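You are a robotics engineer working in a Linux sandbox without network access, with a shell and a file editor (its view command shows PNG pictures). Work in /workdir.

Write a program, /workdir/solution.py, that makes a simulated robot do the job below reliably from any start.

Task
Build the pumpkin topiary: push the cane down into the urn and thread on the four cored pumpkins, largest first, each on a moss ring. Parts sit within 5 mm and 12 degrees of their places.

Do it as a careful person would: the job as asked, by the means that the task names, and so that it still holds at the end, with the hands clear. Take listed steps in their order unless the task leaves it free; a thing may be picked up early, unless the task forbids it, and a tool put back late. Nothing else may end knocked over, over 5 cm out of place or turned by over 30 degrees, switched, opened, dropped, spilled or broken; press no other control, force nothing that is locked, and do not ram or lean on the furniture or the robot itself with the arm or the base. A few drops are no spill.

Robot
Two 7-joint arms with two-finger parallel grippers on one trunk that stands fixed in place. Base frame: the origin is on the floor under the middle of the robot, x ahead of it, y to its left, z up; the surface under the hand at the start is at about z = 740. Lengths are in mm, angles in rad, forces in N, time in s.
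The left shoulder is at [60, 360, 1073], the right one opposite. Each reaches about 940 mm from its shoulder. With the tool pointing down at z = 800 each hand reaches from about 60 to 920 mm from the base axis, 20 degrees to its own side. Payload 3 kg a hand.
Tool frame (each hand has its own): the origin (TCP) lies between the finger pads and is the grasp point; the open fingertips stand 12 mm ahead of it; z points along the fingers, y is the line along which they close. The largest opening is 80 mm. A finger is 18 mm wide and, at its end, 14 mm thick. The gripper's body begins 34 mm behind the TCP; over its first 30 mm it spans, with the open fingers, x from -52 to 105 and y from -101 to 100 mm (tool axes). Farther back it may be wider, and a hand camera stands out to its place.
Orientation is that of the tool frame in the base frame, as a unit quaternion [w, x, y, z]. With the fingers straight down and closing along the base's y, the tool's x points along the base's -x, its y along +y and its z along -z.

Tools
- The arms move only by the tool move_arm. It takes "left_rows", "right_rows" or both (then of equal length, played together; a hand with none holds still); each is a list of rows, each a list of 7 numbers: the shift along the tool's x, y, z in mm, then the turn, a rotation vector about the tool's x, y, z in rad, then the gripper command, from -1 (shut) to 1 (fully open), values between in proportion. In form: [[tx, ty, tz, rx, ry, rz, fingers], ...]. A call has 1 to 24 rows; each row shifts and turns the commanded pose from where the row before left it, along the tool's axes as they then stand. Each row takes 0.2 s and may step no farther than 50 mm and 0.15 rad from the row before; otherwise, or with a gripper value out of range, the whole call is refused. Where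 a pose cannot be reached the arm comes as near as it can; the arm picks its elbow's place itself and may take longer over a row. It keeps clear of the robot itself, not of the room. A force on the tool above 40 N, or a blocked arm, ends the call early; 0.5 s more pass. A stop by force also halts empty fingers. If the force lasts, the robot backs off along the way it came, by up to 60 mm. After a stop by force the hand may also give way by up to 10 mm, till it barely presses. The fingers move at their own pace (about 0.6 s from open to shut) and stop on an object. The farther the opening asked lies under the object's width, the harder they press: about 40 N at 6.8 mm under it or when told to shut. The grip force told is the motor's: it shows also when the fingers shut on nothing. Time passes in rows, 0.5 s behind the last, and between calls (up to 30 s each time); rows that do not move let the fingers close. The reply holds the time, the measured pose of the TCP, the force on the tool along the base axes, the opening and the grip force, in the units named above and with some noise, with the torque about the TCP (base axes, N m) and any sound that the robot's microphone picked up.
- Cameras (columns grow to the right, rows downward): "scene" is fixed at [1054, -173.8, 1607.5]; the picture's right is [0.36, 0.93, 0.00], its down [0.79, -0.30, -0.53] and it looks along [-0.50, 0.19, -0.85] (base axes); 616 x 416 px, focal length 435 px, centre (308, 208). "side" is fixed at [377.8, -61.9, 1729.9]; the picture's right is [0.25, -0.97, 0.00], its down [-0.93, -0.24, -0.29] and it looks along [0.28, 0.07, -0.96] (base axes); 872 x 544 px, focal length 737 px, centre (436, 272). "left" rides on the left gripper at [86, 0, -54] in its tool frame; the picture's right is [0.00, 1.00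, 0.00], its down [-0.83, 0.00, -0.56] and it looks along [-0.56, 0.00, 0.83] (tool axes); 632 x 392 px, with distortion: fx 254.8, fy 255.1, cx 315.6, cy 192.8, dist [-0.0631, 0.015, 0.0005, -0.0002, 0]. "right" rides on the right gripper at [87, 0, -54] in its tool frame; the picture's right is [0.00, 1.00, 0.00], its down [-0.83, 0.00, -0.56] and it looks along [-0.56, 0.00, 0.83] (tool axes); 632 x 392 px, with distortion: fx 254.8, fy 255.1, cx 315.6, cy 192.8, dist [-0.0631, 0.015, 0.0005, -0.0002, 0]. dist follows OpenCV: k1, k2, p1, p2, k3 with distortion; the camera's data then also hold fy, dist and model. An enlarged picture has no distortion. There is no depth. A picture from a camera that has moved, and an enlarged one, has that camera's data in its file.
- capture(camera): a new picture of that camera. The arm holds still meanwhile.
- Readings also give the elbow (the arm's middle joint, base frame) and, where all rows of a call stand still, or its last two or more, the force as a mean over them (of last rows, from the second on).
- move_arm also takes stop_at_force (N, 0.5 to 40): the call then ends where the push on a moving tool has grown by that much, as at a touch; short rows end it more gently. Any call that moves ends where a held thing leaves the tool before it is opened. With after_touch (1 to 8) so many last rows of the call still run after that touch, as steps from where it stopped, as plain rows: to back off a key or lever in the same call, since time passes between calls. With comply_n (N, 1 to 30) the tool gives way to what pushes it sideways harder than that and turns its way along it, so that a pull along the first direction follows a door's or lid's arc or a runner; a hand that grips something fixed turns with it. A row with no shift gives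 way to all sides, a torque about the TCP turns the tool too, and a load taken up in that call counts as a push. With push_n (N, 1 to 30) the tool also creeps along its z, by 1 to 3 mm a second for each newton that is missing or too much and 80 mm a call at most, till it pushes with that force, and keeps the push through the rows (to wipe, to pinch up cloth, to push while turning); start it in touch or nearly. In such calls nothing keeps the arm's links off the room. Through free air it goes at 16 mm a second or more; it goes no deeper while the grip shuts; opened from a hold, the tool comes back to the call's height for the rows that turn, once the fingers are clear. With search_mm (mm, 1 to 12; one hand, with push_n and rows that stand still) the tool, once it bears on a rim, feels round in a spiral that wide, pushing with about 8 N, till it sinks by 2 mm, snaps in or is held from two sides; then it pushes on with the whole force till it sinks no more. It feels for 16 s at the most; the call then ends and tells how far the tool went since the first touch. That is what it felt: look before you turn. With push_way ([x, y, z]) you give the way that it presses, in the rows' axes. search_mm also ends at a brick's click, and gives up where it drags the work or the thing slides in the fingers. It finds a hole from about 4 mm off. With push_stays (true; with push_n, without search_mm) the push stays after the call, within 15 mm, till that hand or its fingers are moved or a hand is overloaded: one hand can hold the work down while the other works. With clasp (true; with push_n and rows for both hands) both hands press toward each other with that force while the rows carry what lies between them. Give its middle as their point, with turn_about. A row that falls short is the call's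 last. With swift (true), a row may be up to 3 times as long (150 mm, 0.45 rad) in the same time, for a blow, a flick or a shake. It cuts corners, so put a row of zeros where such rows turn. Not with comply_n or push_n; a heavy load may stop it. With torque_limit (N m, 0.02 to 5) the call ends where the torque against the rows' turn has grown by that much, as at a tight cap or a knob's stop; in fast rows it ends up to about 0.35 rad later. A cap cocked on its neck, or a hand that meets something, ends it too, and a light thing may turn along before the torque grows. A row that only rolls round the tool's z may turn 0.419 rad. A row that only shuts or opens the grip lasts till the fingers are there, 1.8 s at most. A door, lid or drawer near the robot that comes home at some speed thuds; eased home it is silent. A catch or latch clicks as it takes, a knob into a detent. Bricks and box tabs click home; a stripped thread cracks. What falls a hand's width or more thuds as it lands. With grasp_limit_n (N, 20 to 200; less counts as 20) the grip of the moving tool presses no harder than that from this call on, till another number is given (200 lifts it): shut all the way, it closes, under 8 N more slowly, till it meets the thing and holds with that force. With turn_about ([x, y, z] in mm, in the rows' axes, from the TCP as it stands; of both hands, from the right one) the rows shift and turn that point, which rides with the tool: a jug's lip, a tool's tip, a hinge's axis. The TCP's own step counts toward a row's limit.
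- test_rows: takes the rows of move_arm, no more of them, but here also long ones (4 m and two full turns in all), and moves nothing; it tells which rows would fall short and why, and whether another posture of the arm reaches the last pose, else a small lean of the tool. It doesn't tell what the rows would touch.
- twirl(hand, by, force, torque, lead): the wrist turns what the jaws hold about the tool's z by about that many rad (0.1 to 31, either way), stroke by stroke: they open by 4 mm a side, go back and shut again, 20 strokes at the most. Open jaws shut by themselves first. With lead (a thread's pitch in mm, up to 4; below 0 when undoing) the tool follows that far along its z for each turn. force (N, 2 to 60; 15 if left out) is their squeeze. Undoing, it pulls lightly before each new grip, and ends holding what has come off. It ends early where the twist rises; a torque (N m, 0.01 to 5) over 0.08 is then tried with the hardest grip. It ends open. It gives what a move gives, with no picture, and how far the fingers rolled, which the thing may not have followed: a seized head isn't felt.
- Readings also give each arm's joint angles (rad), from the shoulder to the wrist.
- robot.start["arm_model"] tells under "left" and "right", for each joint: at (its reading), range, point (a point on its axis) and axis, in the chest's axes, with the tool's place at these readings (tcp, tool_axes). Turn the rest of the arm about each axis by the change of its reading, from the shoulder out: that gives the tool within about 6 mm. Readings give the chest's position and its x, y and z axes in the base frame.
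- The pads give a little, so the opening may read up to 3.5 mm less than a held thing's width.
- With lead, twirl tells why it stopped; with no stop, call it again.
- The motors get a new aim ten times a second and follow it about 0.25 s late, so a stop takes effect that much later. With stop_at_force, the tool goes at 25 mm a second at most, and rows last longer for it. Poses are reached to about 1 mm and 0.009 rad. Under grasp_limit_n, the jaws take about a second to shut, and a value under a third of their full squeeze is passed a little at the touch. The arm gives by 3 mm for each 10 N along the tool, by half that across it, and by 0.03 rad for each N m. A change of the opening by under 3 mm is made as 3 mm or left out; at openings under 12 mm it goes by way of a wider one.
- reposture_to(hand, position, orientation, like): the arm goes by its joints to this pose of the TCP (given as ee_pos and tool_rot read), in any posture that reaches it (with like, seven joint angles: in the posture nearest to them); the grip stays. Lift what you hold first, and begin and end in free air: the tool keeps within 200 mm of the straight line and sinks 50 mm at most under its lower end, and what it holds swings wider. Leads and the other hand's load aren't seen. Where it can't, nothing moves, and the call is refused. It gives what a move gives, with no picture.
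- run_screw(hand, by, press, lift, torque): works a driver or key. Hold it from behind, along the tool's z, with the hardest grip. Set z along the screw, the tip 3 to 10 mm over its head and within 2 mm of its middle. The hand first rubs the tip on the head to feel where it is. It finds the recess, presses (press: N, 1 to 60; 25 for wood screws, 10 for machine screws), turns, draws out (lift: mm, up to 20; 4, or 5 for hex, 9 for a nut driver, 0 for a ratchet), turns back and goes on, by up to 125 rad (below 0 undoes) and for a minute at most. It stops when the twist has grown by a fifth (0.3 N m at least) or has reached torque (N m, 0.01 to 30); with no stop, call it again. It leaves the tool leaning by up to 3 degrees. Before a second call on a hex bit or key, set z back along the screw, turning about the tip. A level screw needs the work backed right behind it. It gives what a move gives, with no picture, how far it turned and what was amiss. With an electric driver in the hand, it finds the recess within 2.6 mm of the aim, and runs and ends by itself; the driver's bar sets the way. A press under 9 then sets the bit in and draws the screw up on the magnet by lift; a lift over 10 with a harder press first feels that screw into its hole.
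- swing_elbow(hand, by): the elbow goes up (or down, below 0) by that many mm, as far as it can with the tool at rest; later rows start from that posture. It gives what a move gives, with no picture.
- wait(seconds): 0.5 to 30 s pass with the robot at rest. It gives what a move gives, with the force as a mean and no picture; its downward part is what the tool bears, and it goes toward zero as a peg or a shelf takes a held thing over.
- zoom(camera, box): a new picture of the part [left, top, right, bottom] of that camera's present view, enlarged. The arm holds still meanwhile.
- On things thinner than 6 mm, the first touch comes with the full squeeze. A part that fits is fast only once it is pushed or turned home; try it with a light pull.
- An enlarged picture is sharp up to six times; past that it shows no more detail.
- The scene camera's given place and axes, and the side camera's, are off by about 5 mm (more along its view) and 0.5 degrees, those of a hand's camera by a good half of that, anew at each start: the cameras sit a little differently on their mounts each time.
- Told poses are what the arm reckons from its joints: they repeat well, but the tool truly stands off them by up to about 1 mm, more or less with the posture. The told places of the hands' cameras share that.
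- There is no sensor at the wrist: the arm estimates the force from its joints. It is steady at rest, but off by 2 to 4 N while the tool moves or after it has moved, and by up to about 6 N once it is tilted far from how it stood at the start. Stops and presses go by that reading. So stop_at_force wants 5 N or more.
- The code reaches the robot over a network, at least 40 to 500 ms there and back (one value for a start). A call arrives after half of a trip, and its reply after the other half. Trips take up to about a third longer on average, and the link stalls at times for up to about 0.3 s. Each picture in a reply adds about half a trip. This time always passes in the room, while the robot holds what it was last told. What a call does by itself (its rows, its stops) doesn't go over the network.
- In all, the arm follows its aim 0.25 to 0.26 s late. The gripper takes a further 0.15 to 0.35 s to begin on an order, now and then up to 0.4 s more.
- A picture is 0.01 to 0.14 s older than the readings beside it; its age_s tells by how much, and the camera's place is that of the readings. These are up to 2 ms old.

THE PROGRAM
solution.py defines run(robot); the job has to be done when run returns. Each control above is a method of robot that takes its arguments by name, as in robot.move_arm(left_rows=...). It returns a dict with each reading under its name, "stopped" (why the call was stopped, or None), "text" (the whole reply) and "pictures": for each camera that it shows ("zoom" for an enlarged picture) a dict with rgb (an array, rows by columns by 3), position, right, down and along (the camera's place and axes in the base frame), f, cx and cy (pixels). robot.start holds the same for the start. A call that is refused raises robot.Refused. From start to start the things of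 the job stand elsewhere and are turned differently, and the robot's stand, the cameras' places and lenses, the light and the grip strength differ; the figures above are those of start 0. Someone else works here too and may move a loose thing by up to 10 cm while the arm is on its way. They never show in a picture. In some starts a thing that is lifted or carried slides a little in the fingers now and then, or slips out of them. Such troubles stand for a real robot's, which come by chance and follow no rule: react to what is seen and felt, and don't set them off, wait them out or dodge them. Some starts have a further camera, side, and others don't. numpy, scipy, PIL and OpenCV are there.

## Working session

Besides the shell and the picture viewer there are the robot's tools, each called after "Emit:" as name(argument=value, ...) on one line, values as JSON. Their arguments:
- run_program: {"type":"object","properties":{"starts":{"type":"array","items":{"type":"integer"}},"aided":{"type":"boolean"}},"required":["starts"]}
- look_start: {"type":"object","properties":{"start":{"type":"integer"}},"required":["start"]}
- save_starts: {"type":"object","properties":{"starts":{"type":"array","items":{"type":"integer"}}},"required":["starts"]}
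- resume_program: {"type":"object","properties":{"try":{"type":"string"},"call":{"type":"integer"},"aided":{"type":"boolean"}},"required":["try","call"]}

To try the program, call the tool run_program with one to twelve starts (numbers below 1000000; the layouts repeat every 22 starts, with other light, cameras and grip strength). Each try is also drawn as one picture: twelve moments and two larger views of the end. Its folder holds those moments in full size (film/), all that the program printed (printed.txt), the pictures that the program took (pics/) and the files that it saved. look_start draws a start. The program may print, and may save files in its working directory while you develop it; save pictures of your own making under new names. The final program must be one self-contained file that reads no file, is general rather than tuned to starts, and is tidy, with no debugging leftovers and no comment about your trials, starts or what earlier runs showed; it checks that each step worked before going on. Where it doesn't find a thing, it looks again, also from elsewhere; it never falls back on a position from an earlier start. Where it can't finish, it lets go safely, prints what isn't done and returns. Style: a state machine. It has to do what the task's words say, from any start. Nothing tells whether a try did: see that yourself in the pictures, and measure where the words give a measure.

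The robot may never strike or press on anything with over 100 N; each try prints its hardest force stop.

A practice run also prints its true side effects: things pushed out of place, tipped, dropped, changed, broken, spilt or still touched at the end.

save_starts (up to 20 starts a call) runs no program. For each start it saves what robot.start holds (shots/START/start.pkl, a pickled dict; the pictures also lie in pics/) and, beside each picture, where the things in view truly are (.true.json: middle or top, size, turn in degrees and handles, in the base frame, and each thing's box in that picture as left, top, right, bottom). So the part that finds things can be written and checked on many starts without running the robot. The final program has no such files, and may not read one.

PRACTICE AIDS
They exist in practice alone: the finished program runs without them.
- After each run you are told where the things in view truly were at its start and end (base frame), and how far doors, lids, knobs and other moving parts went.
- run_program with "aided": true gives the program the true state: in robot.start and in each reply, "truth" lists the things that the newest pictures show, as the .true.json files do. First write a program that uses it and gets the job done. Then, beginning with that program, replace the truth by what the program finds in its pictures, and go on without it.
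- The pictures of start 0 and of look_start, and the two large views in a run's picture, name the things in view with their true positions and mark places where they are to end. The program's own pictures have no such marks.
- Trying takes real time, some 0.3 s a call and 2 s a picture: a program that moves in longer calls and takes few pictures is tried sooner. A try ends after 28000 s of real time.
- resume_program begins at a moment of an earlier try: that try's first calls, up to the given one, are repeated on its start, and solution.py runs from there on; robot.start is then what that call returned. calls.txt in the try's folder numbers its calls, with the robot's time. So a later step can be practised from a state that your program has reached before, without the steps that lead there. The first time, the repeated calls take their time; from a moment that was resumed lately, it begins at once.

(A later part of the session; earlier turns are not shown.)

```bash
cd /workdir && cat src/a_geom.py src/f_arm.py
```

```text
"""Builds the pumpkin topiary: cane into the urn, then four pumpkins, each on a moss ring.

Lengths are in mm and in the base frame. The program is a state machine (class Job) on top of
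three layers: finding things in pictures, planning collision-free grasps, and moving the arms.
"""
import contextlib
import copy
import functools
import itertools
from dataclasses import dataclass

import cv2
import numpy as np
from scipy import ndimage, optimize, signal, spatial
from scipy.spatial.transform import Rotation

# ---------------------------------------------------------------------------------------------
# Sizes of the things
# ---------------------------------------------------------------------------------------------

TABLE_Z = 740.0
BOARD_Z = 752.0
BOARD_HALF = np.array([135.0, 260.0])
URN_RADIUS = 48.0
FOAM_RADIUS = 43.0
URN_RIM_Z = 812.0
FOAM_Z = 808.0
HOLE_Z = 806.5
CANE_LENGTH = 223.0
CANE_RADIUS = 4.0
CANE_TOP_Z = 990.5
SEAT_Z = (815.0, 842.0, 869.0, 894.0, 919.0, 942.0, 965.0, 986.0)

# From the board's middle: the cane's rests, the wall on the right and the bench on the left.
REST_AHEAD, REST_LEFT, REST_Z = -100.0, 62.0, 768.0
WALL_LEFT = -605.0
BENCH_LEFT = 520.0

# ---------------------------------------------------------------------------------------------
# Geometry and cameras
# ---------------------------------------------------------------------------------------------

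UP = np.array([0.0, 0.0, 1.0])


def unit(v):
    v = np.asarray(v, float)
    return v / np.maximum(np.linalg.norm(v, axis=-1, keepdims=True), 1e-12)


def norm(v):
    return float(np.linalg.norm(v))


def rotation(vector):
    return cv2.Rodrigues(np.asarray(vector, float))[0]


def rotation_vector(matrix):
    return Rotation.from_matrix(matrix).as_rotvec()


def about(axis, degrees):
    return rotation(np.eye(3)[axis] * np.radians(degrees))


def heading(v):
    return float(np.degrees(np.arctan2(v[1], v[0])))


def level(degrees):
    """The horizontal unit vector with this heading."""
    return about(2, degrees)[:, 0]


def angle_between(a, b):
    return float(np.degrees(np.arccos(np.clip(unit(a) @ unit(b), -1, 1))))


def tilting(axis):
    """The shortest turn that takes the vertical to this axis."""
    return rotation(unit(np.cross(UP, axis)) * np.radians(angle_between(UP, axis)))


def at_height(p, z):
    return np.array([p[0], p[1], z], float)


def crossing(origins, directions):
    """The point nearest to all these lines."""
    across = [np.eye(3) - np.outer(d, d) for d in unit(directions)]
    return np.linalg.lstsq(sum(across), sum(a @ o for a, o in zip(across, origins)), rcond=None)[0]


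class View:
    """A picture with its camera. mount corrects the camera's told place (shift, then turn)."""

    def __init__(self, picture, mount=np.zeros(6)):
        told = np.array([picture['right'], picture['down'], picture['along']], float).T
        told = Rotation.from_matrix(told).as_matrix()
        self.picture = picture
        self.position = np.array(picture['position'], float) + told @ mount[:3]
        self.axes = told @ rotation(mount[3:])
        self.focal = np.array([picture['f'], picture.get('fy', picture['f'])], float)
        self.centre = np.array([picture['cx'], picture['cy']], float)
        self.dist = np.array(picture.get('dist', np.zeros(5)), float)
        self.size = np.array(picture['rgb'].shape[1::-1])

    def pixels(self, points):
        local = (np.asarray(points, float) - self.position) @ self.axes
        flat = local[..., :2] / np.maximum(local[..., 2:], 1e-3)
        r2 = np.minimum((flat ** 2).sum(-1, keepdims=True), 4.0)
        return flat * (1 + r2 * (self.dist[0] + r2 * self.dist[1])) * self.focal + self.centre

    def sees(self, points, margin=0):
        uv = self.pixels(points)
        return ((uv >= margin) & (uv <= self.size - 1 - margin)).all(-1)

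    def sample(self, points):
        """The colours seen at a two-dimensional array of points."""
        uv = np.clip(self.pixels(points), -10, self.size + 10).astype(np.float32)
        return cv2.remap(self.picture['rgb'].astype(np.float32), uv[..., 0], uv[..., 1],
                         cv2.INTER_LINEAR, borderMode=cv2.BORDER_REPLICATE)

    def onto(self, points, origin, normal=UP):
        """Where the lines of sight through these points meet the plane through origin."""
        ways = points - self.position
        return self.position + ways * ((origin - self.position) @ normal / (ways @ normal))[..., None]


class Grid:
    """A rectangle of evenly spaced points in space, on which pictures are resampled."""

    def __init__(self, centre, half, step, axes=np.eye(3)[:2]):
        self.centre, self.step, self.axes = np.array(centre, float), step, np.array(axes, float)
        self.middle = np.round(np.broadcast_to(half, 2) / step).astype(int)
        self.shape = tuple(2 * self.middle + 1)
        self.points = self.point(np.moveaxis(np.indices(self.shape), 0, -1))

    @classmethod
    def facing(cls, view, centre, half, step):
        """A grid square to the line of sight, so that balls look round on it."""
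        sight = unit(centre - view.position)
        right = unit(np.cross(view.axes[:, 1], sight))
        return cls(centre, half, step, [np.cross(sight, right), right])

    def point(self, index):
        return self.centre + ((np.asarray(index) - self.middle) * self.step) @ self.axes

    def index(self, points):
        return (np.asarray(points) - self.centre) @ self.axes.T / self.step + self.middle

    def read(self, image, points, order=1):
        index = np.moveaxis(self.index(points), -1, 0)
        return ndimage.map_coordinates(image, index.reshape(2, -1), order=order,
                                       mode='nearest').reshape(index.shape[1:])


# ---------------------------------------------------------------------------------------------
# The arms
# ---------------------------------------------------------------------------------------------

CAMERA_AT = np.array([86.0, 0.0, -54.0])
CAMERA_AXES = np.array([[0.0, 1.0, 0.0], [-0.8275, 0.0, -0.5615], [-0.5615, 0.0, 0.8275]]).T
FULL_OPENING = 80.0
TIP_VIEW = np.array([12.0, 0.0, 95.0])  # in the tool's frame: in the camera's sight, past any held part


class Trouble(Exception):
    """A step did not go as planned."""


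@dataclass(frozen=True)
class Pose:
    p: np.ndarray
    R: np.ndarray

    @classmethod
    def bringing(cls, local, point, R):
        """The pose with orientation R that brings the tool's point local to this point."""
        return cls(point - R @ local, R)

    def at(self, local):
        return self.p + np.asarray(local, float) @ self.R.T

    def local(self, points):
        return (points - self.p) @ self.R

    def moved(self, shift):
        return Pose(self.p + shift, self.R)

    def back(self, distance):
        return self.moved(-distance * self.R[:, 2])

    def towards(self, goal, step=40.0):
        """Evenly spaced poses from here to the goal, without this one."""
        turn = rotation_vector(self.R.T @ goal.R)
        count = max(1, int(np.ceil(max(norm(goal.p - self.p) / step, norm(turn) / 0.12))))
        return [Pose(self.p + (goal.p - self.p) * t, self.R @ rotation(turn * t)) for t in np.arange(1, count + 1) / count]


def pointing(yaw, lean=0.0):
    """The tool pointing down, then tipped by lean toward the heading yaw; its camera looks that way."""
    return about(2, yaw) @ np.diag([-1.0, 1.0, -1.0]) @ about(1, -lean)


class Kinematics:
    SPARE = np.array([0.1, 0.1, 0.1, 0.1, 0.1, 0.12, 0.15])
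    STRAIGHTEST = 0.75
    FARTHEST_INWARD = 48  # degrees

    def __init__(self, model, chest):
        self.zero = np.array(model['at'], float)
        self.points = np.array(model['point'], float) + chest
        self.axes = unit(model['axis'])
        self.tool = Pose(np.array(model['tcp'], float) + chest, np.array(model['tool_axes'], float).T)
        self.low, self.high = np.array(model['range'], float).T + [self.SPARE, -self.SPARE]
        self.low[3] = self.STRAIGHTEST
        self.shoulder = self.points[0]
        self.sense = self.axes[0, 2]  # the arms are mirror images

    def forward(self, q):
        """The tool's pose, and a point on each joint's axis, and the axes."""
        R, shift, points, axes = np.eye(3), np.zeros(3), [], []
        for point, axis, angle in zip(self.points, self.axes, q - self.zero):
            points.append(R @ point + shift)
            axes.append(R @ axis)
            R = R @ rotation(axis * angle)
            shift = points[-1] - R @ point
        return Pose(R @ self.tool.p + shift, R @ self.tool.R), np.array(points), np.array(axes)

    def inverse(self, pose, q):
        """The joint angles nearest to q for this pose, or None."""
        for _ in range(30):
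            tool, points, axes = self.forward(q)
            error = np.r_[(pose.p - tool.p) / 300, cv2.Rodrigues(pose.R @ tool.R.T)[0].ravel()]
            if norm(error) < 3e-3:
                return q
            jacobian = np.vstack([np.cross(axes, tool.p - points).T / 300, axes.T])
            change = jacobian.T @ np.linalg.solve(jacobian @ jacobian.T + 2e-3 * np.eye(6), error)
            q = q + change * min(1.0, 0.35 / np.abs(change).max())
        return None

    def allowed(self, q, slack=0.0):
        return q is not None and bool(((q >= self.low - slack) & (q <= self.high + slack)).all())

    def posture(self, pose):
        """The natural joint angles for this pose, or None if it is out of reach."""
        wrist = pose.at([0, 0, -207]) - self.shoulder
        if norm(wrist) > 815 or heading(wrist) * np.sign(self.shoulder[1]) < -self.FARTHEST_INWARD:
            return None
        q = np.array([self.sense * np.radians(heading(wrist)), 0.45, 0.0, 1.6, 0.0, 1.1, 0.0])
        turn = self.forward(q)[0].R.T @ pose.R
        q[6] = self.sense * np.arctan2(turn[1, 0] - turn[0, 1], turn[0, 0] + turn[1, 1])
        q = self.inverse(pose, q)
        if q is not None:
            middle = (self.low[6] + self.high[6]) / 2
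            q[6] = middle + (q[6] - middle + np.pi) % (2 * np.pi) - np.pi
        return q if self.allowed(q) else None

    def link_balls(self, q):
        """Balls [x, y, z, radius] that cover the arm from the elbow to the wrist."""
        elbow, wrist = self.forward(q)[1][3:5]
        return np.c_[elbow + np.linspace(0, 1, 8)[:, None] * (wrist - elbow), np.linspace(72, 62, 8)]


def box_balls(low, high, radius, spacing):
    """Balls [x, y, z, radius] that line a box from inside."""
    lines = [np.linspace(a + radius, b - radius, 2 + int((b - a - 2 * radius) / spacing)) for a, b in zip(low, high)]
    points = np.stack(np.meshgrid(*lines, indexing='ij'), -1)
    shell = np.ones(points.shape[:3], bool)
    shell[1:-1, 1:-1, 1:-1] = False
    return np.c_[points[shell], np.full(shell.sum(), radius)]


def placed(pose, balls):
    return np.c_[pose.at(balls[:, :3]), balls[:, 3]]


def gap(balls, others):
    return (spatial.distance.cdist(balls[:, :3], others[:, :3]) - balls[:, 3:] - others[:, 3]).min()


HAND_BALLS = np.vstack([
    box_balls([-20, -101, -62], [20, 101, -34], 7, 14),
    [[0, y, z, 28 - abs(y) / 10] for y in range(-80, 81, 20) for z in (-72, -95)],
    box_balls([-53, -17, -82], [-27, 17, -44], 4, 12),
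    placed(Pose(CAMERA_AT, CAMERA_AXES), box_balls([-13, -12, -27], [13, 12, 0], 3, 10)),
    np.linspace([82, 0, -72, 6], [30, 0, -93, 6], 8),
    [[0, y, -128, 22] for y in (-80, -55, 55, 80)],
    [[0, 0, z, radius] for z, radius in ((-135, 46), (-160, 48), (-185, 56), (-215, 60), (-250, 56))]])


def finger_balls(opening):
    return np.array([[x, side * (opening / 2 + y), z, 2.0] for side in (-1, 1) for x in (-7, 7)
                     for z, thick in ((10, 14), (2, 15), (-8, 18), (-18, 22), (-28, 26)) for y in (2, thick / 2, thick - 2)])


def hand_balls(opening):
    """Balls in the tool's frame that cover the hand with its fingers open this far."""
    return np.vstack([finger_balls(opening), HAND_BALLS])


@dataclass
class Load:
    """What a hand holds, in the tool's frame. For the cane, kind is None. The axis points to its top."""
    kind: Kind
    centre: np.ndarray
    axis: np.ndarray
    pattern: np.ndarray = None  # its surface, as the hand's camera last saw it

    @property
    def inverted(self):
        return self.kind is not None and self.axis[2] > 0

    @property
    def lean(self):
        """How the hand leans when the load is upright."""
        return float(np.degrees(np.arctan2(-self.axis[0], -self.axis[2])))

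    @property
    def foot(self):
        return self.centre - self.axis * (CANE_LENGTH / 2 if self.kind is None else self.kind.half)

    @property
    def thinnest(self):
        """Fingers that shut farther than this do not hold it."""
        return CANE_RADIUS if self.kind is None else 1.2 * self.kind.half

    def turned_over(self):
        return Load(self.kind, self.centre, -self.axis)

    def upright(self, yaw):
        """The tool's orientation with this heading in which the load stands upright."""
        R = pointing(yaw, self.lean)
        return tilting(R @ self.axis).T @ R

    def headroom(self):
        """How far the cane may stand out above the part's middle before it nears the hand."""
        return next((length for length in range(0, 180, 2)
                     if gap(np.r_[self.centre + length * self.axis, CANE_RADIUS][None], HAND_BALLS) < 1), 180) - 5

    def balls(self):
        if self.kind is None:
            return np.c_[self.foot + np.linspace(0, CANE_LENGTH, 15)[:, None] * self.axis, np.full(15, CANE_RADIUS)]
        core = circle(self.centre, self.kind.radius - self.kind.half, self.axis, range(0, 360, 45))
        return np.c_[core, np.full(8, self.kind.half + 1)]


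class Arm:
    """One arm with its hand and camera."""

    def __init__(self, robot, side, readings):
        self.robot, self.side, self.readings = robot, side, readings
        self.outward = 1 if side == 'left' else -1
        self.kinematics = Kinematics(robot.start['arm_model'][side], np.array(robot.start['chest position'], float))
        self.lens = robot.start['pictures'][side]
        self.mount = np.zeros(6)
        self.opening = FULL_OPENING
        self.load = None

    @property
    def pose(self):
        w, x, y, z = self.readings[self.side + '_tool_rot']
        return Pose(np.array(self.readings[self.side + '_ee_pos'], float), Rotation.from_quat([x, y, z, w]).as_matrix())

    @property
    def joints(self):
        return np.array(self.readings[self.side + '_joint angles'], float)

    @property
    def width(self):
        return self.readings[self.side + '_grip_width']

    @property
    def held_part(self):
        return Part(self.load.kind, self.pose.at(self.load.centre), self.pose.R @ self.load.axis)

    def bearing(self, point):
        """The heading from the shoulder to this point."""
        return heading(point - self.kinematics.shoulder)

    def balls(self):
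        """The hand as it is now, with what it holds, in the tool's frame."""
        hand = hand_balls(self.width)
        return hand if self.load is None else np.vstack([hand, self.load.balls()])

    def body(self):
        """The hand and the forearm as they are now, in the base frame."""
        return np.vstack([placed(self.pose, self.balls()), self.kinematics.link_balls(self.joints)])

    def send(self, rows, **options):
        """Plays the rows; returns why they were stopped, or None."""
        for first in range(0, len(rows), 24):
            reply = self.robot.move_arm(**{self.side + '_rows': [
                [float(v) for v in row] + [self.opening / 40 - 1] for row in rows[first:first + 24]]}, **options)
            self.readings.update(reply)
            if reply['stopped']:
                return reply['stopped']
        return None

    def follow(self, poses, **options):
        """Moves through these poses; returns why it was stopped, or None."""
        rows, here = [], self.pose
        for goal in poses:
            for pose in here.towards(goal, 45.0):
                rows.append(np.r_[here.local(pose.p), rotation_vector(here.R.T @ pose.R)])
                here = pose
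        stopped = self.send(rows, **options)
        if self.load and ('left the tool' in str(stopped) or self.width < self.load.thinnest):
            self.load = None
            raise Trouble(f'the {self.side} hand lost what it held')
        return stopped

    def glide(self, poses):
        """Moves through free air."""
        stopped = self.follow(poses)
        if stopped:
            raise Trouble(f'the {self.side} arm was stopped: {stopped}')

    def feel(self, goal, force=9.0, step=5.0):
        """Moves slowly straight to the goal; tells whether it touched something on the way."""
        return bool(self.follow(self.pose.towards(goal, step), stop_at_force=force))

    def settle(self, goal):
        """Moves the short way to the goal and takes up what is left over."""
        self.glide(self.pose.towards(goal, 20.0))
        for _ in range(2):
            if norm(self.pose.p - goal.p) > 0.6 or norm(rotation_vector(self.pose.R.T @ goal.R)) > 0.006:
                self.glide([goal])

    def reposture(self, joints):
        """Takes this posture, with the tool where it is."""
        reply = self.robot.reposture_to(hand=self.side, position=self.readings[self.side + '_ee_pos'],
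                                        orientation=self.readings[self.side + '_tool_rot'], like=joints.tolist())
        self.readings.update(reply)
        if reply['stopped']:
            raise Trouble(f'the {self.side} arm was stopped: {reply["stopped"]}')

    def fingers(self, opening):
        self.opening = min(opening, FULL_OPENING)
        self.send([np.zeros(6)])

    def lower(self):
        """Goes straight down until what it holds rests on something."""
        self.feel(Pose(at_height(self.pose.p, TABLE_Z), self.pose.R))

    def release(self):
        """Opens the fingers just enough to let go."""
        self.load = None
        self.fingers(self.width + 15)

    def camera(self, pose=None):
        """The hand's camera with the tool at this pose, for telling what it would see."""
        pose = pose or self.pose
        right, down, along = (pose.R @ CAMERA_AXES).T
        return View(dict(self.lens, position=pose.at(CAMERA_AT), right=right, down=down, along=along), self.mount)

    def picture(self):
        return View(self.robot.capture(camera=self.side)['pictures'][self.side], self.mount)

    def zoom(self, low, high):
        """An enlarged picture of the part of the view between these corners, in pixels."""
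        size = self.camera().size
        box = np.r_[np.clip(low, 0, size - 30), np.clip(high, 30, size)]
        return View(self.robot.zoom(camera=self.side, box=[int(v) for v in box])['pictures']['zoom'], self.mount)

    def close_up(self, points, around):
        """An enlarged picture of these points and what lies this far round them."""
        camera = self.camera()
        corners = np.array([[-1, -1, 0], [1, -1, 0], [-1, 1, 0], [1, 1, 0]]) @ camera.axes.T * around
        uv = camera.pixels(np.reshape(points, (-1, 1, 3)) + corners).reshape(-1, 2)
        return self.zoom(uv.min(0), uv.max(0))

    def look_at_part(self):
        """A close-up of the held part, and whether it sits in the fingers as it did at the last look."""
        view = self.close_up(self.held_part.centre, 45)
        before, self.load.pattern = self.load.pattern, surface_pattern(view, self.held_part)
        return view, before is None or same_pattern(before, self.load.pattern)
```

```bash
cd /workdir && cat src/g_plan.py
```

```text
# ---------------------------------------------------------------------------------------------
# What stands where, and ways round it
# ---------------------------------------------------------------------------------------------

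THREADING_LEAN = -45  # the camera then looks down the bore, and the cane passes the hand's body


class Scene:
    """What is known of the things on the table, and the room they take."""

    def __init__(self):
        self.grid = table_grid(BOARD_Z, 2.0)
        self.ground = np.full(self.grid.shape, URN_RIM_Z + 20)
        self.mapped = False       # ground holds the heights seen, not just a safe ceiling
        self.board = None
        self.hole = None          # the middle of the urn's hole
        self.lying = None         # the cane's ends while it lies loose
        self.standing = False     # the cane stands in the urn
        self.tip = None           # where its tip was then last seen
        self.stacked = 0          # how many parts are on the cane
        self.parts = []           # the loose parts

    def set_ground(self, heights):
        """Takes these heights beside the board, and adds the board with the cane's two rests."""
        ahead, left = np.moveaxis(self.board.local(self.grid.points), -1, 0)
        self.ground = np.where(self.board.inset(self.grid.points) > -2, BOARD_Z, heights)
        self.ground[(np.abs(ahead - REST_AHEAD) < 19) & (np.abs(np.abs(left) - REST_LEFT) < 9)] = REST_Z + 2
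        self.mapped = True

    def seat(self, index):
        """This part of the stack, at its place."""
        return Part(STACK[index], at_height(self.hole, SEAT_Z[index]), UP)

    def posts(self, skip=()):
        """The things as upright cylinders [x, y, radius, top, room to leave round it]."""
        posts = [[*part.centre[:2], part.kind.radius + 1, part.top, 2] for part in self.parts if part not in skip]
        if self.hole is not None:
            posts.append([*self.hole[:2], URN_RADIUS, URN_RIM_Z, 3])
        if self.lying is not None and 'cane' not in skip:
            posts += [[x, y, 8, z + CANE_RADIUS, 2] for x, y, z in np.linspace(*self.lying, 16)]
        if self.standing and 'stack' not in skip:
            posts.append([*self.hole[:2], 12, CANE_TOP_Z, 8])
            posts += [[*self.hole[:2], kind.radius + 4, z + kind.half + 10, 8] for kind, z in zip(STACK[:self.stacked + 1], SEAT_Z)]
        return np.array(posts).reshape(-1, 5)

    def room(self, balls, skip=()):
        """The room to spare round these balls; below zero they come too near something."""
        centres, radii = balls[:, :3], balls[:, 3]
        room = (centres[:, 2] - radii - self.grid.read(self.ground, centres, 0)).min() - 1.5
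        posts = self.posts(skip)
        if len(posts):
            aside = spatial.distance.cdist(centres[:, :2], posts[:, :2]) - posts[:, 2]
            above = centres[:, 2:] - posts[:, 3]
            gap = np.hypot(np.maximum(aside, 0), np.maximum(above, 0)) + np.minimum(np.maximum(aside, above), 0)
            room = min(room, (gap - radii[:, None] - posts[:, 4]).min())
        if self.board is not None:
            left = centres[:, 1] - self.board.centre[1]
            bench = np.hypot(np.maximum(BENCH_LEFT - left, 0), np.maximum(self.board.centre[0] - 40 - centres[:, 0], 0))
            room = min(room, (left - WALL_LEFT - radii).min(), (bench - radii).min())
        return room


@dataclass
class Grasp:
    arm: Arm
    pose: Pose
    opening: float
    load: Load

    @property
    def approach(self):
        return self.pose.back(70)

    @property
    def width(self):
        return 2 * (CANE_RADIUS if self.load.kind is None else self.load.kind.radius)


class Planner:
    """Finds reachable poses and paths that keep the arms clear of the things and of each other."""

    def __init__(self, scene, arms):
        self.scene, self.arms = scene, arms

    def other(self, arm):
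        return self.arms[1 - self.arms.index(arm)]

    def nearest_first(self, point):
        return sorted(self.arms, key=lambda arm: norm(point - arm.kinematics.shoulder))

    def room(self, arm, poses, balls, skip=()):
        """The least room to spare at these poses; far below zero if one is out of reach."""
        room = np.inf
        for pose in poses:
            room = min(room, self.scene.room(placed(pose, balls), skip))
            if room < 0:
                return room
        for pose in poses:
            q = arm.kinematics.posture(pose)
            if q is None:
                return -np.inf
            room = min(room, self.scene.room(arm.kinematics.link_balls(q), skip))
        return room

    def in_sight(self, arm, pose, target, skip=()):
        """Whether no thing, finger or other arm hides the target from this arm's camera with the tool at this pose."""
        line = np.c_[target + np.linspace(0.15, 0.9, 16)[:, None] * (pose.at(CAMERA_AT) - target), np.full(16, 8.0)]
        hiding = np.vstack([self.other(arm).body(), placed(pose, finger_balls(arm.width))])
        return self.scene.room(line, skip) > 0 and gap(line, hiding) > 0

    def arm_room(self, arm):
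        """A function that gives the room round this arm at a pose and joint angles, with the other arm where it is."""
        balls, obstacle = arm.balls(), self.other(arm).body()

        def room(pose, q):
            body = np.vstack([placed(pose, balls), arm.kinematics.link_balls(q)])
            return min(self.scene.room(body), gap(body, obstacle) - 15)
        return room

    def can_reposture(self, arm, goal):
        room = self.arm_room(arm)
        return all(room(arm.kinematics.forward(q)[0], q) > 25 for q in np.linspace(arm.joints, goal, 6))

    def route(self, arm, goal):
        """Poses that take the arm to the goal, over whatever is in the way; or None."""
        return self.leg(arm, arm.pose, arm.joints, goal)[0]

    def detour(self, arm, goal):
        """A route by way of a pose high above the table; or None."""
        for x, y, yaw in itertools.product((560, 480, 640), (220, 100, 320), (0, 70, -70)):
            via = Pose(np.array([x, y * arm.outward, 1100.0]), pointing(yaw))
            first, q = self.leg(arm, arm.pose, arm.joints, via)
            second = first and self.leg(arm, via, q, goal)[0]
            if second:
                return first + second
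        return None

    def leg(self, arm, start, joints, goal):
        """The poses of a direct or raised way from start to goal and the joint angles at its end; or two Nones."""
        kinematics, last = arm.kinematics, arm.kinematics.posture(goal)
        if last is None:
            return None, None
        room = self.arm_room(arm)
        ends = [(start, room(start, joints)), (goal, room(goal, last))]

        def raised(pose, z):
            inward = -level(arm.bearing(pose.p))
            options = (Pose(at_height(pose.p, z) + inward * pull, pose.R) for pull in range(0, 161, 20))
            return pose if z <= pose.p[2] else next((p for p in options if kinematics.posture(p) is not None), pose)

        def trace(path):
            q = joints
            for pose in path:
                q = kinematics.inverse(pose, q)
                wanted = min([12] + [spare - 1 + 0.15 * norm(pose.p - end.p) for end, spare in ends])
                if not kinematics.allowed(q, 0.07) or room(pose, q) < wanted:
                    return None
            return q

        step = 30.0 if arm.load else 40.0
        for z in (0, 900, 980, 1060, 1130) if ends[1][1] >= 0 else ():
            a, b = raised(start, z), raised(goal, z)
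            count = int(max(norm(b.p - a.p) / step, np.abs(last - joints).max() / 0.11)) + 1
            across = [Pose(a.p + (b.p - a.p) * t, kinematics.forward(joints + (last - joints) * t)[0].R)
                      for t in np.arange(1, count) / count] + [b]
            up = [] if a is start else start.towards(a, step) + [a]
            down = [] if b is goal else [b] + b.towards(goal, step)
            q = trace(up + across + down)
            if q is not None:
                return up + across + down, q
        return None, None

    def best(self, options, enough=6):
        """Of (cost, maker) pairs, what the cheapest maker gives; less room counts as cost.

        A maker gives (room, thing). Only the cheapest few that have room are compared.
        """
        found = []
        for cost, make in sorted(options, key=lambda option: option[0]):
            room, thing = make()
            if room >= 0:
                found.append((cost + max(0.0, 6 - room) / 4, thing))
                if len(found) == enough:
                    break
        return min(found, key=lambda pair: pair[0])[1] if found else None

    def fit_grasp(self, arm, R, point, width, axis, kind, skip):
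        """The room beside the fingers in the deepest grasp with orientation R at this point, and that grasp."""
        low_edge = np.clip(-2 * R[2, 0], -1, 1)
        for margin in (10.0, 7.0, 5.0, 4.0, 2.4)[2 * (kind is RING):]:
            held = np.array([low_edge * max(0.0, 9 - margin), 0.0, 12 - margin])
            pose = Pose.bringing(held, point, R)
            for spread in (16, 9):
                balls = hand_balls(min(width + spread, FULL_OPENING))
                room = self.room(arm, [pose, pose.back(25), pose.back(70)], balls, skip)
                if room >= 0:
                    spare = min(self.scene.room(placed(pose.moved(6 * UP), balls), skip), spread / 2, 2 * margin - 4)
                    return max(spare, 0), Grasp(arm, pose, width + spread, Load(kind, held, axis @ R))
                if room == -np.inf:
                    return room, None
        return room, None

    def part_grasp(self, part, holds, skip=()):
        """The best grasp of a ring or pumpkin in one of these ways of holding it: (arm, lean, cost)."""
        top = part.axis if part.axis[2] >= 0 else -part.axis
        options = []
        for arm, lean, cost in holds:
            for turn in range(-180, 180, 15):
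                R = tilting(top) @ pointing(arm.bearing(part.centre) + turn, lean)
                slant = angle_between(R[:, 2], -UP)
                stretch = norm(part.centre - 207 * R[:, 2] - arm.kinematics.shoulder)
                if slant < 52:
                    options.append((cost + abs(turn) / 150 + slant / 40 + max(stretch, 600) / 200, functools.partial(
                        self.fit_grasp, arm, R, part.centre, 2 * part.kind.radius, part.axis, part.kind, [part, *skip])))
        return self.best(options)

    def moving_grasp(self, part, skip=()):
        """A grasp for carrying the part to another place."""
        leans = (0, 12, -15, 24, -30, 33, -45, 48, 54, -57)
        return self.part_grasp(part, [(arm, lean, abs(lean) / 30) for arm in self.arms for lean in leans], skip)

    def threading_grasp(self, part, skip=()):
        """A grasp from which the part can be threaded."""
        load = Load(part.kind, np.zeros(3), pointing(0, THREADING_LEAN)[2])
        return self.part_grasp(part, [(arm, THREADING_LEAN, 0) for arm in self.arms if self.threading(arm, load) is not None], skip)

    def threading(self, arm, load):
        """The heading with which this arm can thread the load, or None."""
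        top = at_height(self.scene.hole, CANE_TOP_Z)
        lowest = max(SEAT_Z[min(self.scene.stacked, len(STACK) - 1)], CANE_TOP_Z - load.headroom())
        for turn in (100, 130, 70, 160, 40, 0, -40) if load.lean < -20 else (0, 20, -20, 45, -45, 90):
            yaw = arm.bearing(top) + arm.outward * turn
            R = load.upright(yaw)
            poses = [Pose.bringing(load.centre, at_height(top, z), R) for z in (lowest, CANE_TOP_Z + 60)]
            if self.room(arm, poses + [Pose.bringing(TIP_VIEW, top, R)], hand_balls(FULL_OPENING), ['stack']) > 0:
                return yaw
        return None

    def free_spots(self, kind, near):
        """Spots on the board for a part's middle, those that are free, near and easy to reach first."""
        scene, posts = self.scene, self.scene.posts()
        shoulder = self.nearest_first(scene.hole)[0].kinematics.shoulder
        spots = []
        for ahead in range(-95, 96, 19):
            for left in range(-210, 211, 21):
                spot = scene.board.place(ahead, left) + kind.half * UP
                free = min((np.linalg.norm(posts[:, :2] - spot[:2], axis=1) - posts[:, 2]).min(),
                           np.hypot(ahead - REST_AHEAD, abs(left) - REST_LEFT) - 20) - kind.radius
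                cost = (norm(spot - near) / 300 + max(0, 35 - free) / 12 + max(0, norm((spot - shoulder)[:2]) - 720) / 25
                        + max(0, 135 - norm((spot - scene.hole)[:2])) / 20 + max(0, 60 - scene.board.inset(spot)) / 30)
                if free > 10:
                    spots.append((cost, spot))
        return [spot for _, spot in sorted(spots, key=lambda pair: pair[0])]

    def setting_down(self, arm, load, near):
        """The pose that sets the load down at a free spot, if possible one from which it can be threaded."""
        load = load.turned_over() if load.inverted else load
        balls, found = hand_balls(2 * load.kind.radius + 14), []
        for tilt in (0, 12, 24):
            lean = load.lean - np.sign(load.lean) * tilt
            lift = load.kind.extent(np.cos(np.radians(tilt))) - load.kind.half
            for spot in self.free_spots(load.kind, near)[:60]:
                poses = (Pose.bringing(load.centre, spot + lift * UP, pointing(arm.bearing(spot) + turn, lean))
                         for turn in (0, 45, -45, 90, -90, 135, -135, 180))
                pose = next((p for p in poses if self.room(arm, [p.moved(2 * UP), p.moved(60 * UP)], balls) >= 0), None)
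                if pose is not None:
                    found.append(pose)
                    if self.threading_grasp(Part(load.kind, spot, UP, True)):
                        return pose
                    if len(found) == 20:
                        break
            if found:
                return found[0]
        return None

    def handing_over(self, giver):
        """A pose in which the giver offers its upside-down load, and the other hand's grasp of it."""
        taker, load = self.other(giver), giver.load
        opening, held = min(2 * load.kind.radius + 24, FULL_OPENING), np.array([0.0, 0.0, 2.0])
        for z, back, roll, cross in itertools.product((910, 960, 1010, 1080), (80, 130), (45, -45, 0, 90, -90), (90, -90)):
            point = np.array([self.scene.board.centre[0] - back, 0.0, z])
            facing = pointing(90 * giver.outward, -90) @ about(2, roll)
            offer = Pose.bringing(load.centre, point, facing @ about(1, -load.turned_over().lean))
            take = Pose.bringing(held, point, facing @ about(0, 180) @ about(2, cross))
            giving, taking = hand_balls(opening), hand_balls(opening)
            if (self.room(giver, [offer, offer.back(70)], giving) > 10 and self.room(taker, [take, take.back(70)], taking) > 10
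                    and gap(placed(offer, hand_balls(giver.width)), placed(take, taking)) > 3):
                return offer, Grasp(taker, take, opening, Load(load.kind, held, -UP))
        return None

    def cane_grasp(self, ends):
        """The best grasp of the lying cane, a little above its middle, by an arm that can insert it."""
        options = []
        for rank, arm in enumerate(self.nearest_first(self.scene.hole)):
            for top in (unit(ends[1] - ends[0]), unit(ends[0] - ends[1])):
                for roll, shift in itertools.product((0, 12, -12, 22, -22, 32, -32), (18, 0, 36)):
                    down = rotation(top * np.radians(roll)) @ unit(top[2] * top - UP)

                    def make(arm=arm, top=top, shift=shift, R=np.c_[top, np.cross(down, top), down]):
                        room, grasp = self.fit_grasp(arm, R, ends.mean(0) + shift * top, 2 * CANE_RADIUS, top, None, ['cane'])
                        if grasp is None:
                            return room, None
                        grasp.load.centre[0] -= shift
                        return room if self.inserting(arm, grasp.load) is not None else -np.inf, grasp
                    options.append((2 * rank + abs(roll) / 25 + abs(shift - 18) / 30, make))
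        return self.best(options)

    def inserting(self, arm, load):
        """The heading with which this arm can hold the cane upright over the urn and in it, or None."""
        for inward in (70, 55, 85, 40, 100):
            yaw = 180 - arm.outward * inward
            poses = [Pose.bringing(load.foot, at_height(self.scene.hole, z), load.upright(yaw))
                     for z in (CANE_TOP_Z - CANE_LENGTH, URN_RIM_Z + 30)]
            if self.room(arm, poses + [poses[0].back(60)], hand_balls(40), ['cane']) > 0:
                return yaw
        return None

    def in_the_way(self):
        """A part that must be turned over, or moved away from the urn, before the cane stands; or None."""
        later = copy.copy(self.scene)
        later.lying, later.standing = None, True
        for part in self.scene.parts:
            later.stacked = max(index for index, kind in enumerate(STACK) if kind is part.kind)
            if (part.axis[2] < 0 or not Planner(later, self.arms).moving_grasp(part)) and self.moving_grasp(part):
                return part
        return None
```

```bash
cd /workdir && cat src/h_look.py
```

```text
# ---------------------------------------------------------------------------------------------
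# Going and looking
# ---------------------------------------------------------------------------------------------

# Places for a camera: (heading from the arm's bearing, elevation, distance, yaw of the hand, its lean).
MOUNT_VIEWS = ((0, 52, 330, 0, 0), (0, 52, 330, 40, 0), (35, 50, 300, 25, 0), (50, 56, 190, 0, 0),
               (0, 65, 190, 0, 20), (0, 42, 200, 0, -15), (-50, 56, 190, 0, 0), (-35, 50, 300, -25, 0),
               (0, 52, 330, -40, 0), (0, 35, 300, 0, -20), (0, 35, 230, 0, 20), (0, 35, 420, 0, 5))
PART_VIEWS = tuple((way, elevation, distance, turn - way / 2, lean)
                   for elevation, turn, lean in ((62, 0, 0), (76, 0, 15), (84, 180, -40), (50, 0, 0), (36, 0, 15))
                   for way in (-42, 42, 0, -80, 80, -120, 120) for distance in (270, 340, 420))
CANE_VIEWS = tuple((0, elevation, distance, 0, lean) for elevation, lean in ((52, 0), (88, -15), (40, 10), (75, 0), (105, -35))
                   for distance in (290, 370))
SIDE_VIEWS = tuple((way, elevation, distance, 0, 50 - elevation) for elevation in (35, 48)
                   for way in (-35, 25, -5, -65, 55, -95, 85) for distance in (260, 340))


class Crew:
    """Moves the arms along planned routes and takes pictures from planned places."""

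    def __init__(self, planner):
        self.planner = planner

    def go(self, arm, goal):
        path = self.planner.route(arm, goal)
        if path is None and self.unwind(arm, 0.1):
            path = self.planner.route(arm, goal)
        path = path or self.planner.detour(arm, goal)
        if path is None:
            raise Trouble(f'the {arm.side} arm finds no free way')
        self.travel(arm, path)

    def travel(self, arm, path):
        arm.glide(path)
        if norm(arm.pose.p - path[-1].p) > 6 or norm(rotation_vector(arm.pose.R.T @ path[-1].R)) > 0.06:
            raise Trouble(f'the {arm.side} arm did not get there')
        if arm.load is None:
            self.unwind(arm, 0.3)

    def unwind(self, arm, drift):
        """Brings back the natural posture if a joint has drifted this far from it and there is room."""
        natural = arm.kinematics.posture(arm.pose)
        if natural is None or np.abs(natural - arm.joints).max() < drift or not self.planner.can_reposture(arm, natural):
            return False
        arm.reposture(natural)
        return True

    def park(self, arm):
        home = Pose(np.array([450.0, 335.0 * arm.outward, 1110.0]), pointing(0))
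        if norm(arm.pose.p - home.p) > 20:
            self.go(arm, home)

    def make_way(self, arm):
        """Parks the other arm, unless it holds something."""
        other = self.planner.other(arm)
        if other.load is None:
            self.park(other)

    def withdraw(self, arm):
        """Opens an empty hand that is close to something, and lifts it straight up until it is clear."""
        scene, start = self.planner.scene, arm.pose
        rise = next((z for z in range(0, 300, 20) if scene.room(placed(start.moved(z * UP), arm.balls())) > 12), 0)
        if rise:
            arm.fingers(max(arm.opening, 40))
            arm.follow(start.towards(start.moved((rise + 20) * UP), 15.0))

    def close_ups(self, arm, points, around, places, skip=(), apart=28):
        """Close-ups of the points from one place after another, each this many degrees from those before.

        Where the places run out, they are tried again with the hand stretched farther forward.
        """
        points = np.reshape(points, (-1, 3))
        target, eyes = points.mean(0), []
        self.make_way(arm)
        for stretch, (way, elevation, distance, yaw, lean) in itertools.product((0, 22), places):
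            bearing, rise = arm.bearing(target) + way, np.radians(elevation)
            eye = target + distance * (np.sin(rise) * UP - np.cos(rise) * level(bearing))
            pose = Pose.bringing(CAMERA_AT, eye, pointing(bearing + yaw, lean + stretch))
            if (all(angle_between(eye - target, other - target) >= apart for other in eyes)
                    and arm.camera(pose).sees(points, 20).all() and self.planner.in_sight(arm, pose, target, skip)):
                path = self.planner.route(arm, pose)
                if path:
                    self.travel(arm, path)
                    eyes.append(eye)
                    yield arm.close_up(points, around)

    def calibrate(self, arm, guess, known=None):
        """Fits the camera's mount to views of the urn's hole near guess; returns the hole's place, or None."""
        arm.mount, sightings = np.zeros(6), []
        views = self.close_ups(arm, at_height(guess, URN_RIM_Z + 25), 60, MOUNT_VIEWS, apart=0)
        for count, view in enumerate(itertools.islice(views, 10)):
            seen = find_hole(view, guess)
            if seen is not None:
                sightings.append((view, seen))
            elif count and not sightings:
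                break
        if len(sightings) < (5 if known is None else 3):
            return None
        mount, hole, worst = fit_mount(sightings, known)
        if worst > 1.5:
            return None
        arm.mount = mount
        return hole

    def measure_part(self, part):
        """The part as close-ups from several sides show it, or None."""
        colour, board, outlines = part.kind.colour, self.planner.scene.board, []
        for arm in self.planner.nearest_first(part.centre):
            for count, view in enumerate(self.close_ups(arm, part.centre, 52, PART_VIEWS, [part])):
                outlines += filter(None, [trace_outline(view, part.centre, colour)])
                marked = colour == 'green' or any(o.hole is not None or o.stem is not None for o in outlines)
                found = fit_part(outlines, colour, board) if marked and len(outlines) >= 2 else None
                if found and (found.flat or len(outlines) >= 3):
                    return found
                if count >= 2 + bool(outlines):
                    break
            if not outlines:
                return None
        found = fit_part(outlines, colour, board) if len(outlines) >= (2 if marked else 3) else None
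        return found if found and (marked or not found.flat) else None

    def measure_cane(self, arm, ends, places, slack, skip=(), also=()):
        """The ends of the cane near these, or None, and the two pictures, which show the points in also too."""
        traces = []
        for view in itertools.islice(self.close_ups(arm, [*ends, *also], slack + 18, places, skip, apart=30), 4):
            traced = trace_cane(view, *ends, slack)
            if traced is not None:
                traces.append((view, traced))
            if len(traces) == 2:
                return fit_cane(traces), [view for view, _ in traces]
        return None, []

    def locate(self, arm, point, around, find, skip=()):
        """Where the lines of sight that find(view) gives from two sides cross, near this point; or None."""
        eyes, ways = [], []
        for view in itertools.islice(self.close_ups(arm, point, around, SIDE_VIEWS, skip, apart=40), 4):
            seen = find(view)
            if seen is not None:
                eyes.append(view.position)
                ways.append(seen - view.position)
            if len(eyes) == 2:
                return crossing(eyes, ways)
        return None
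```

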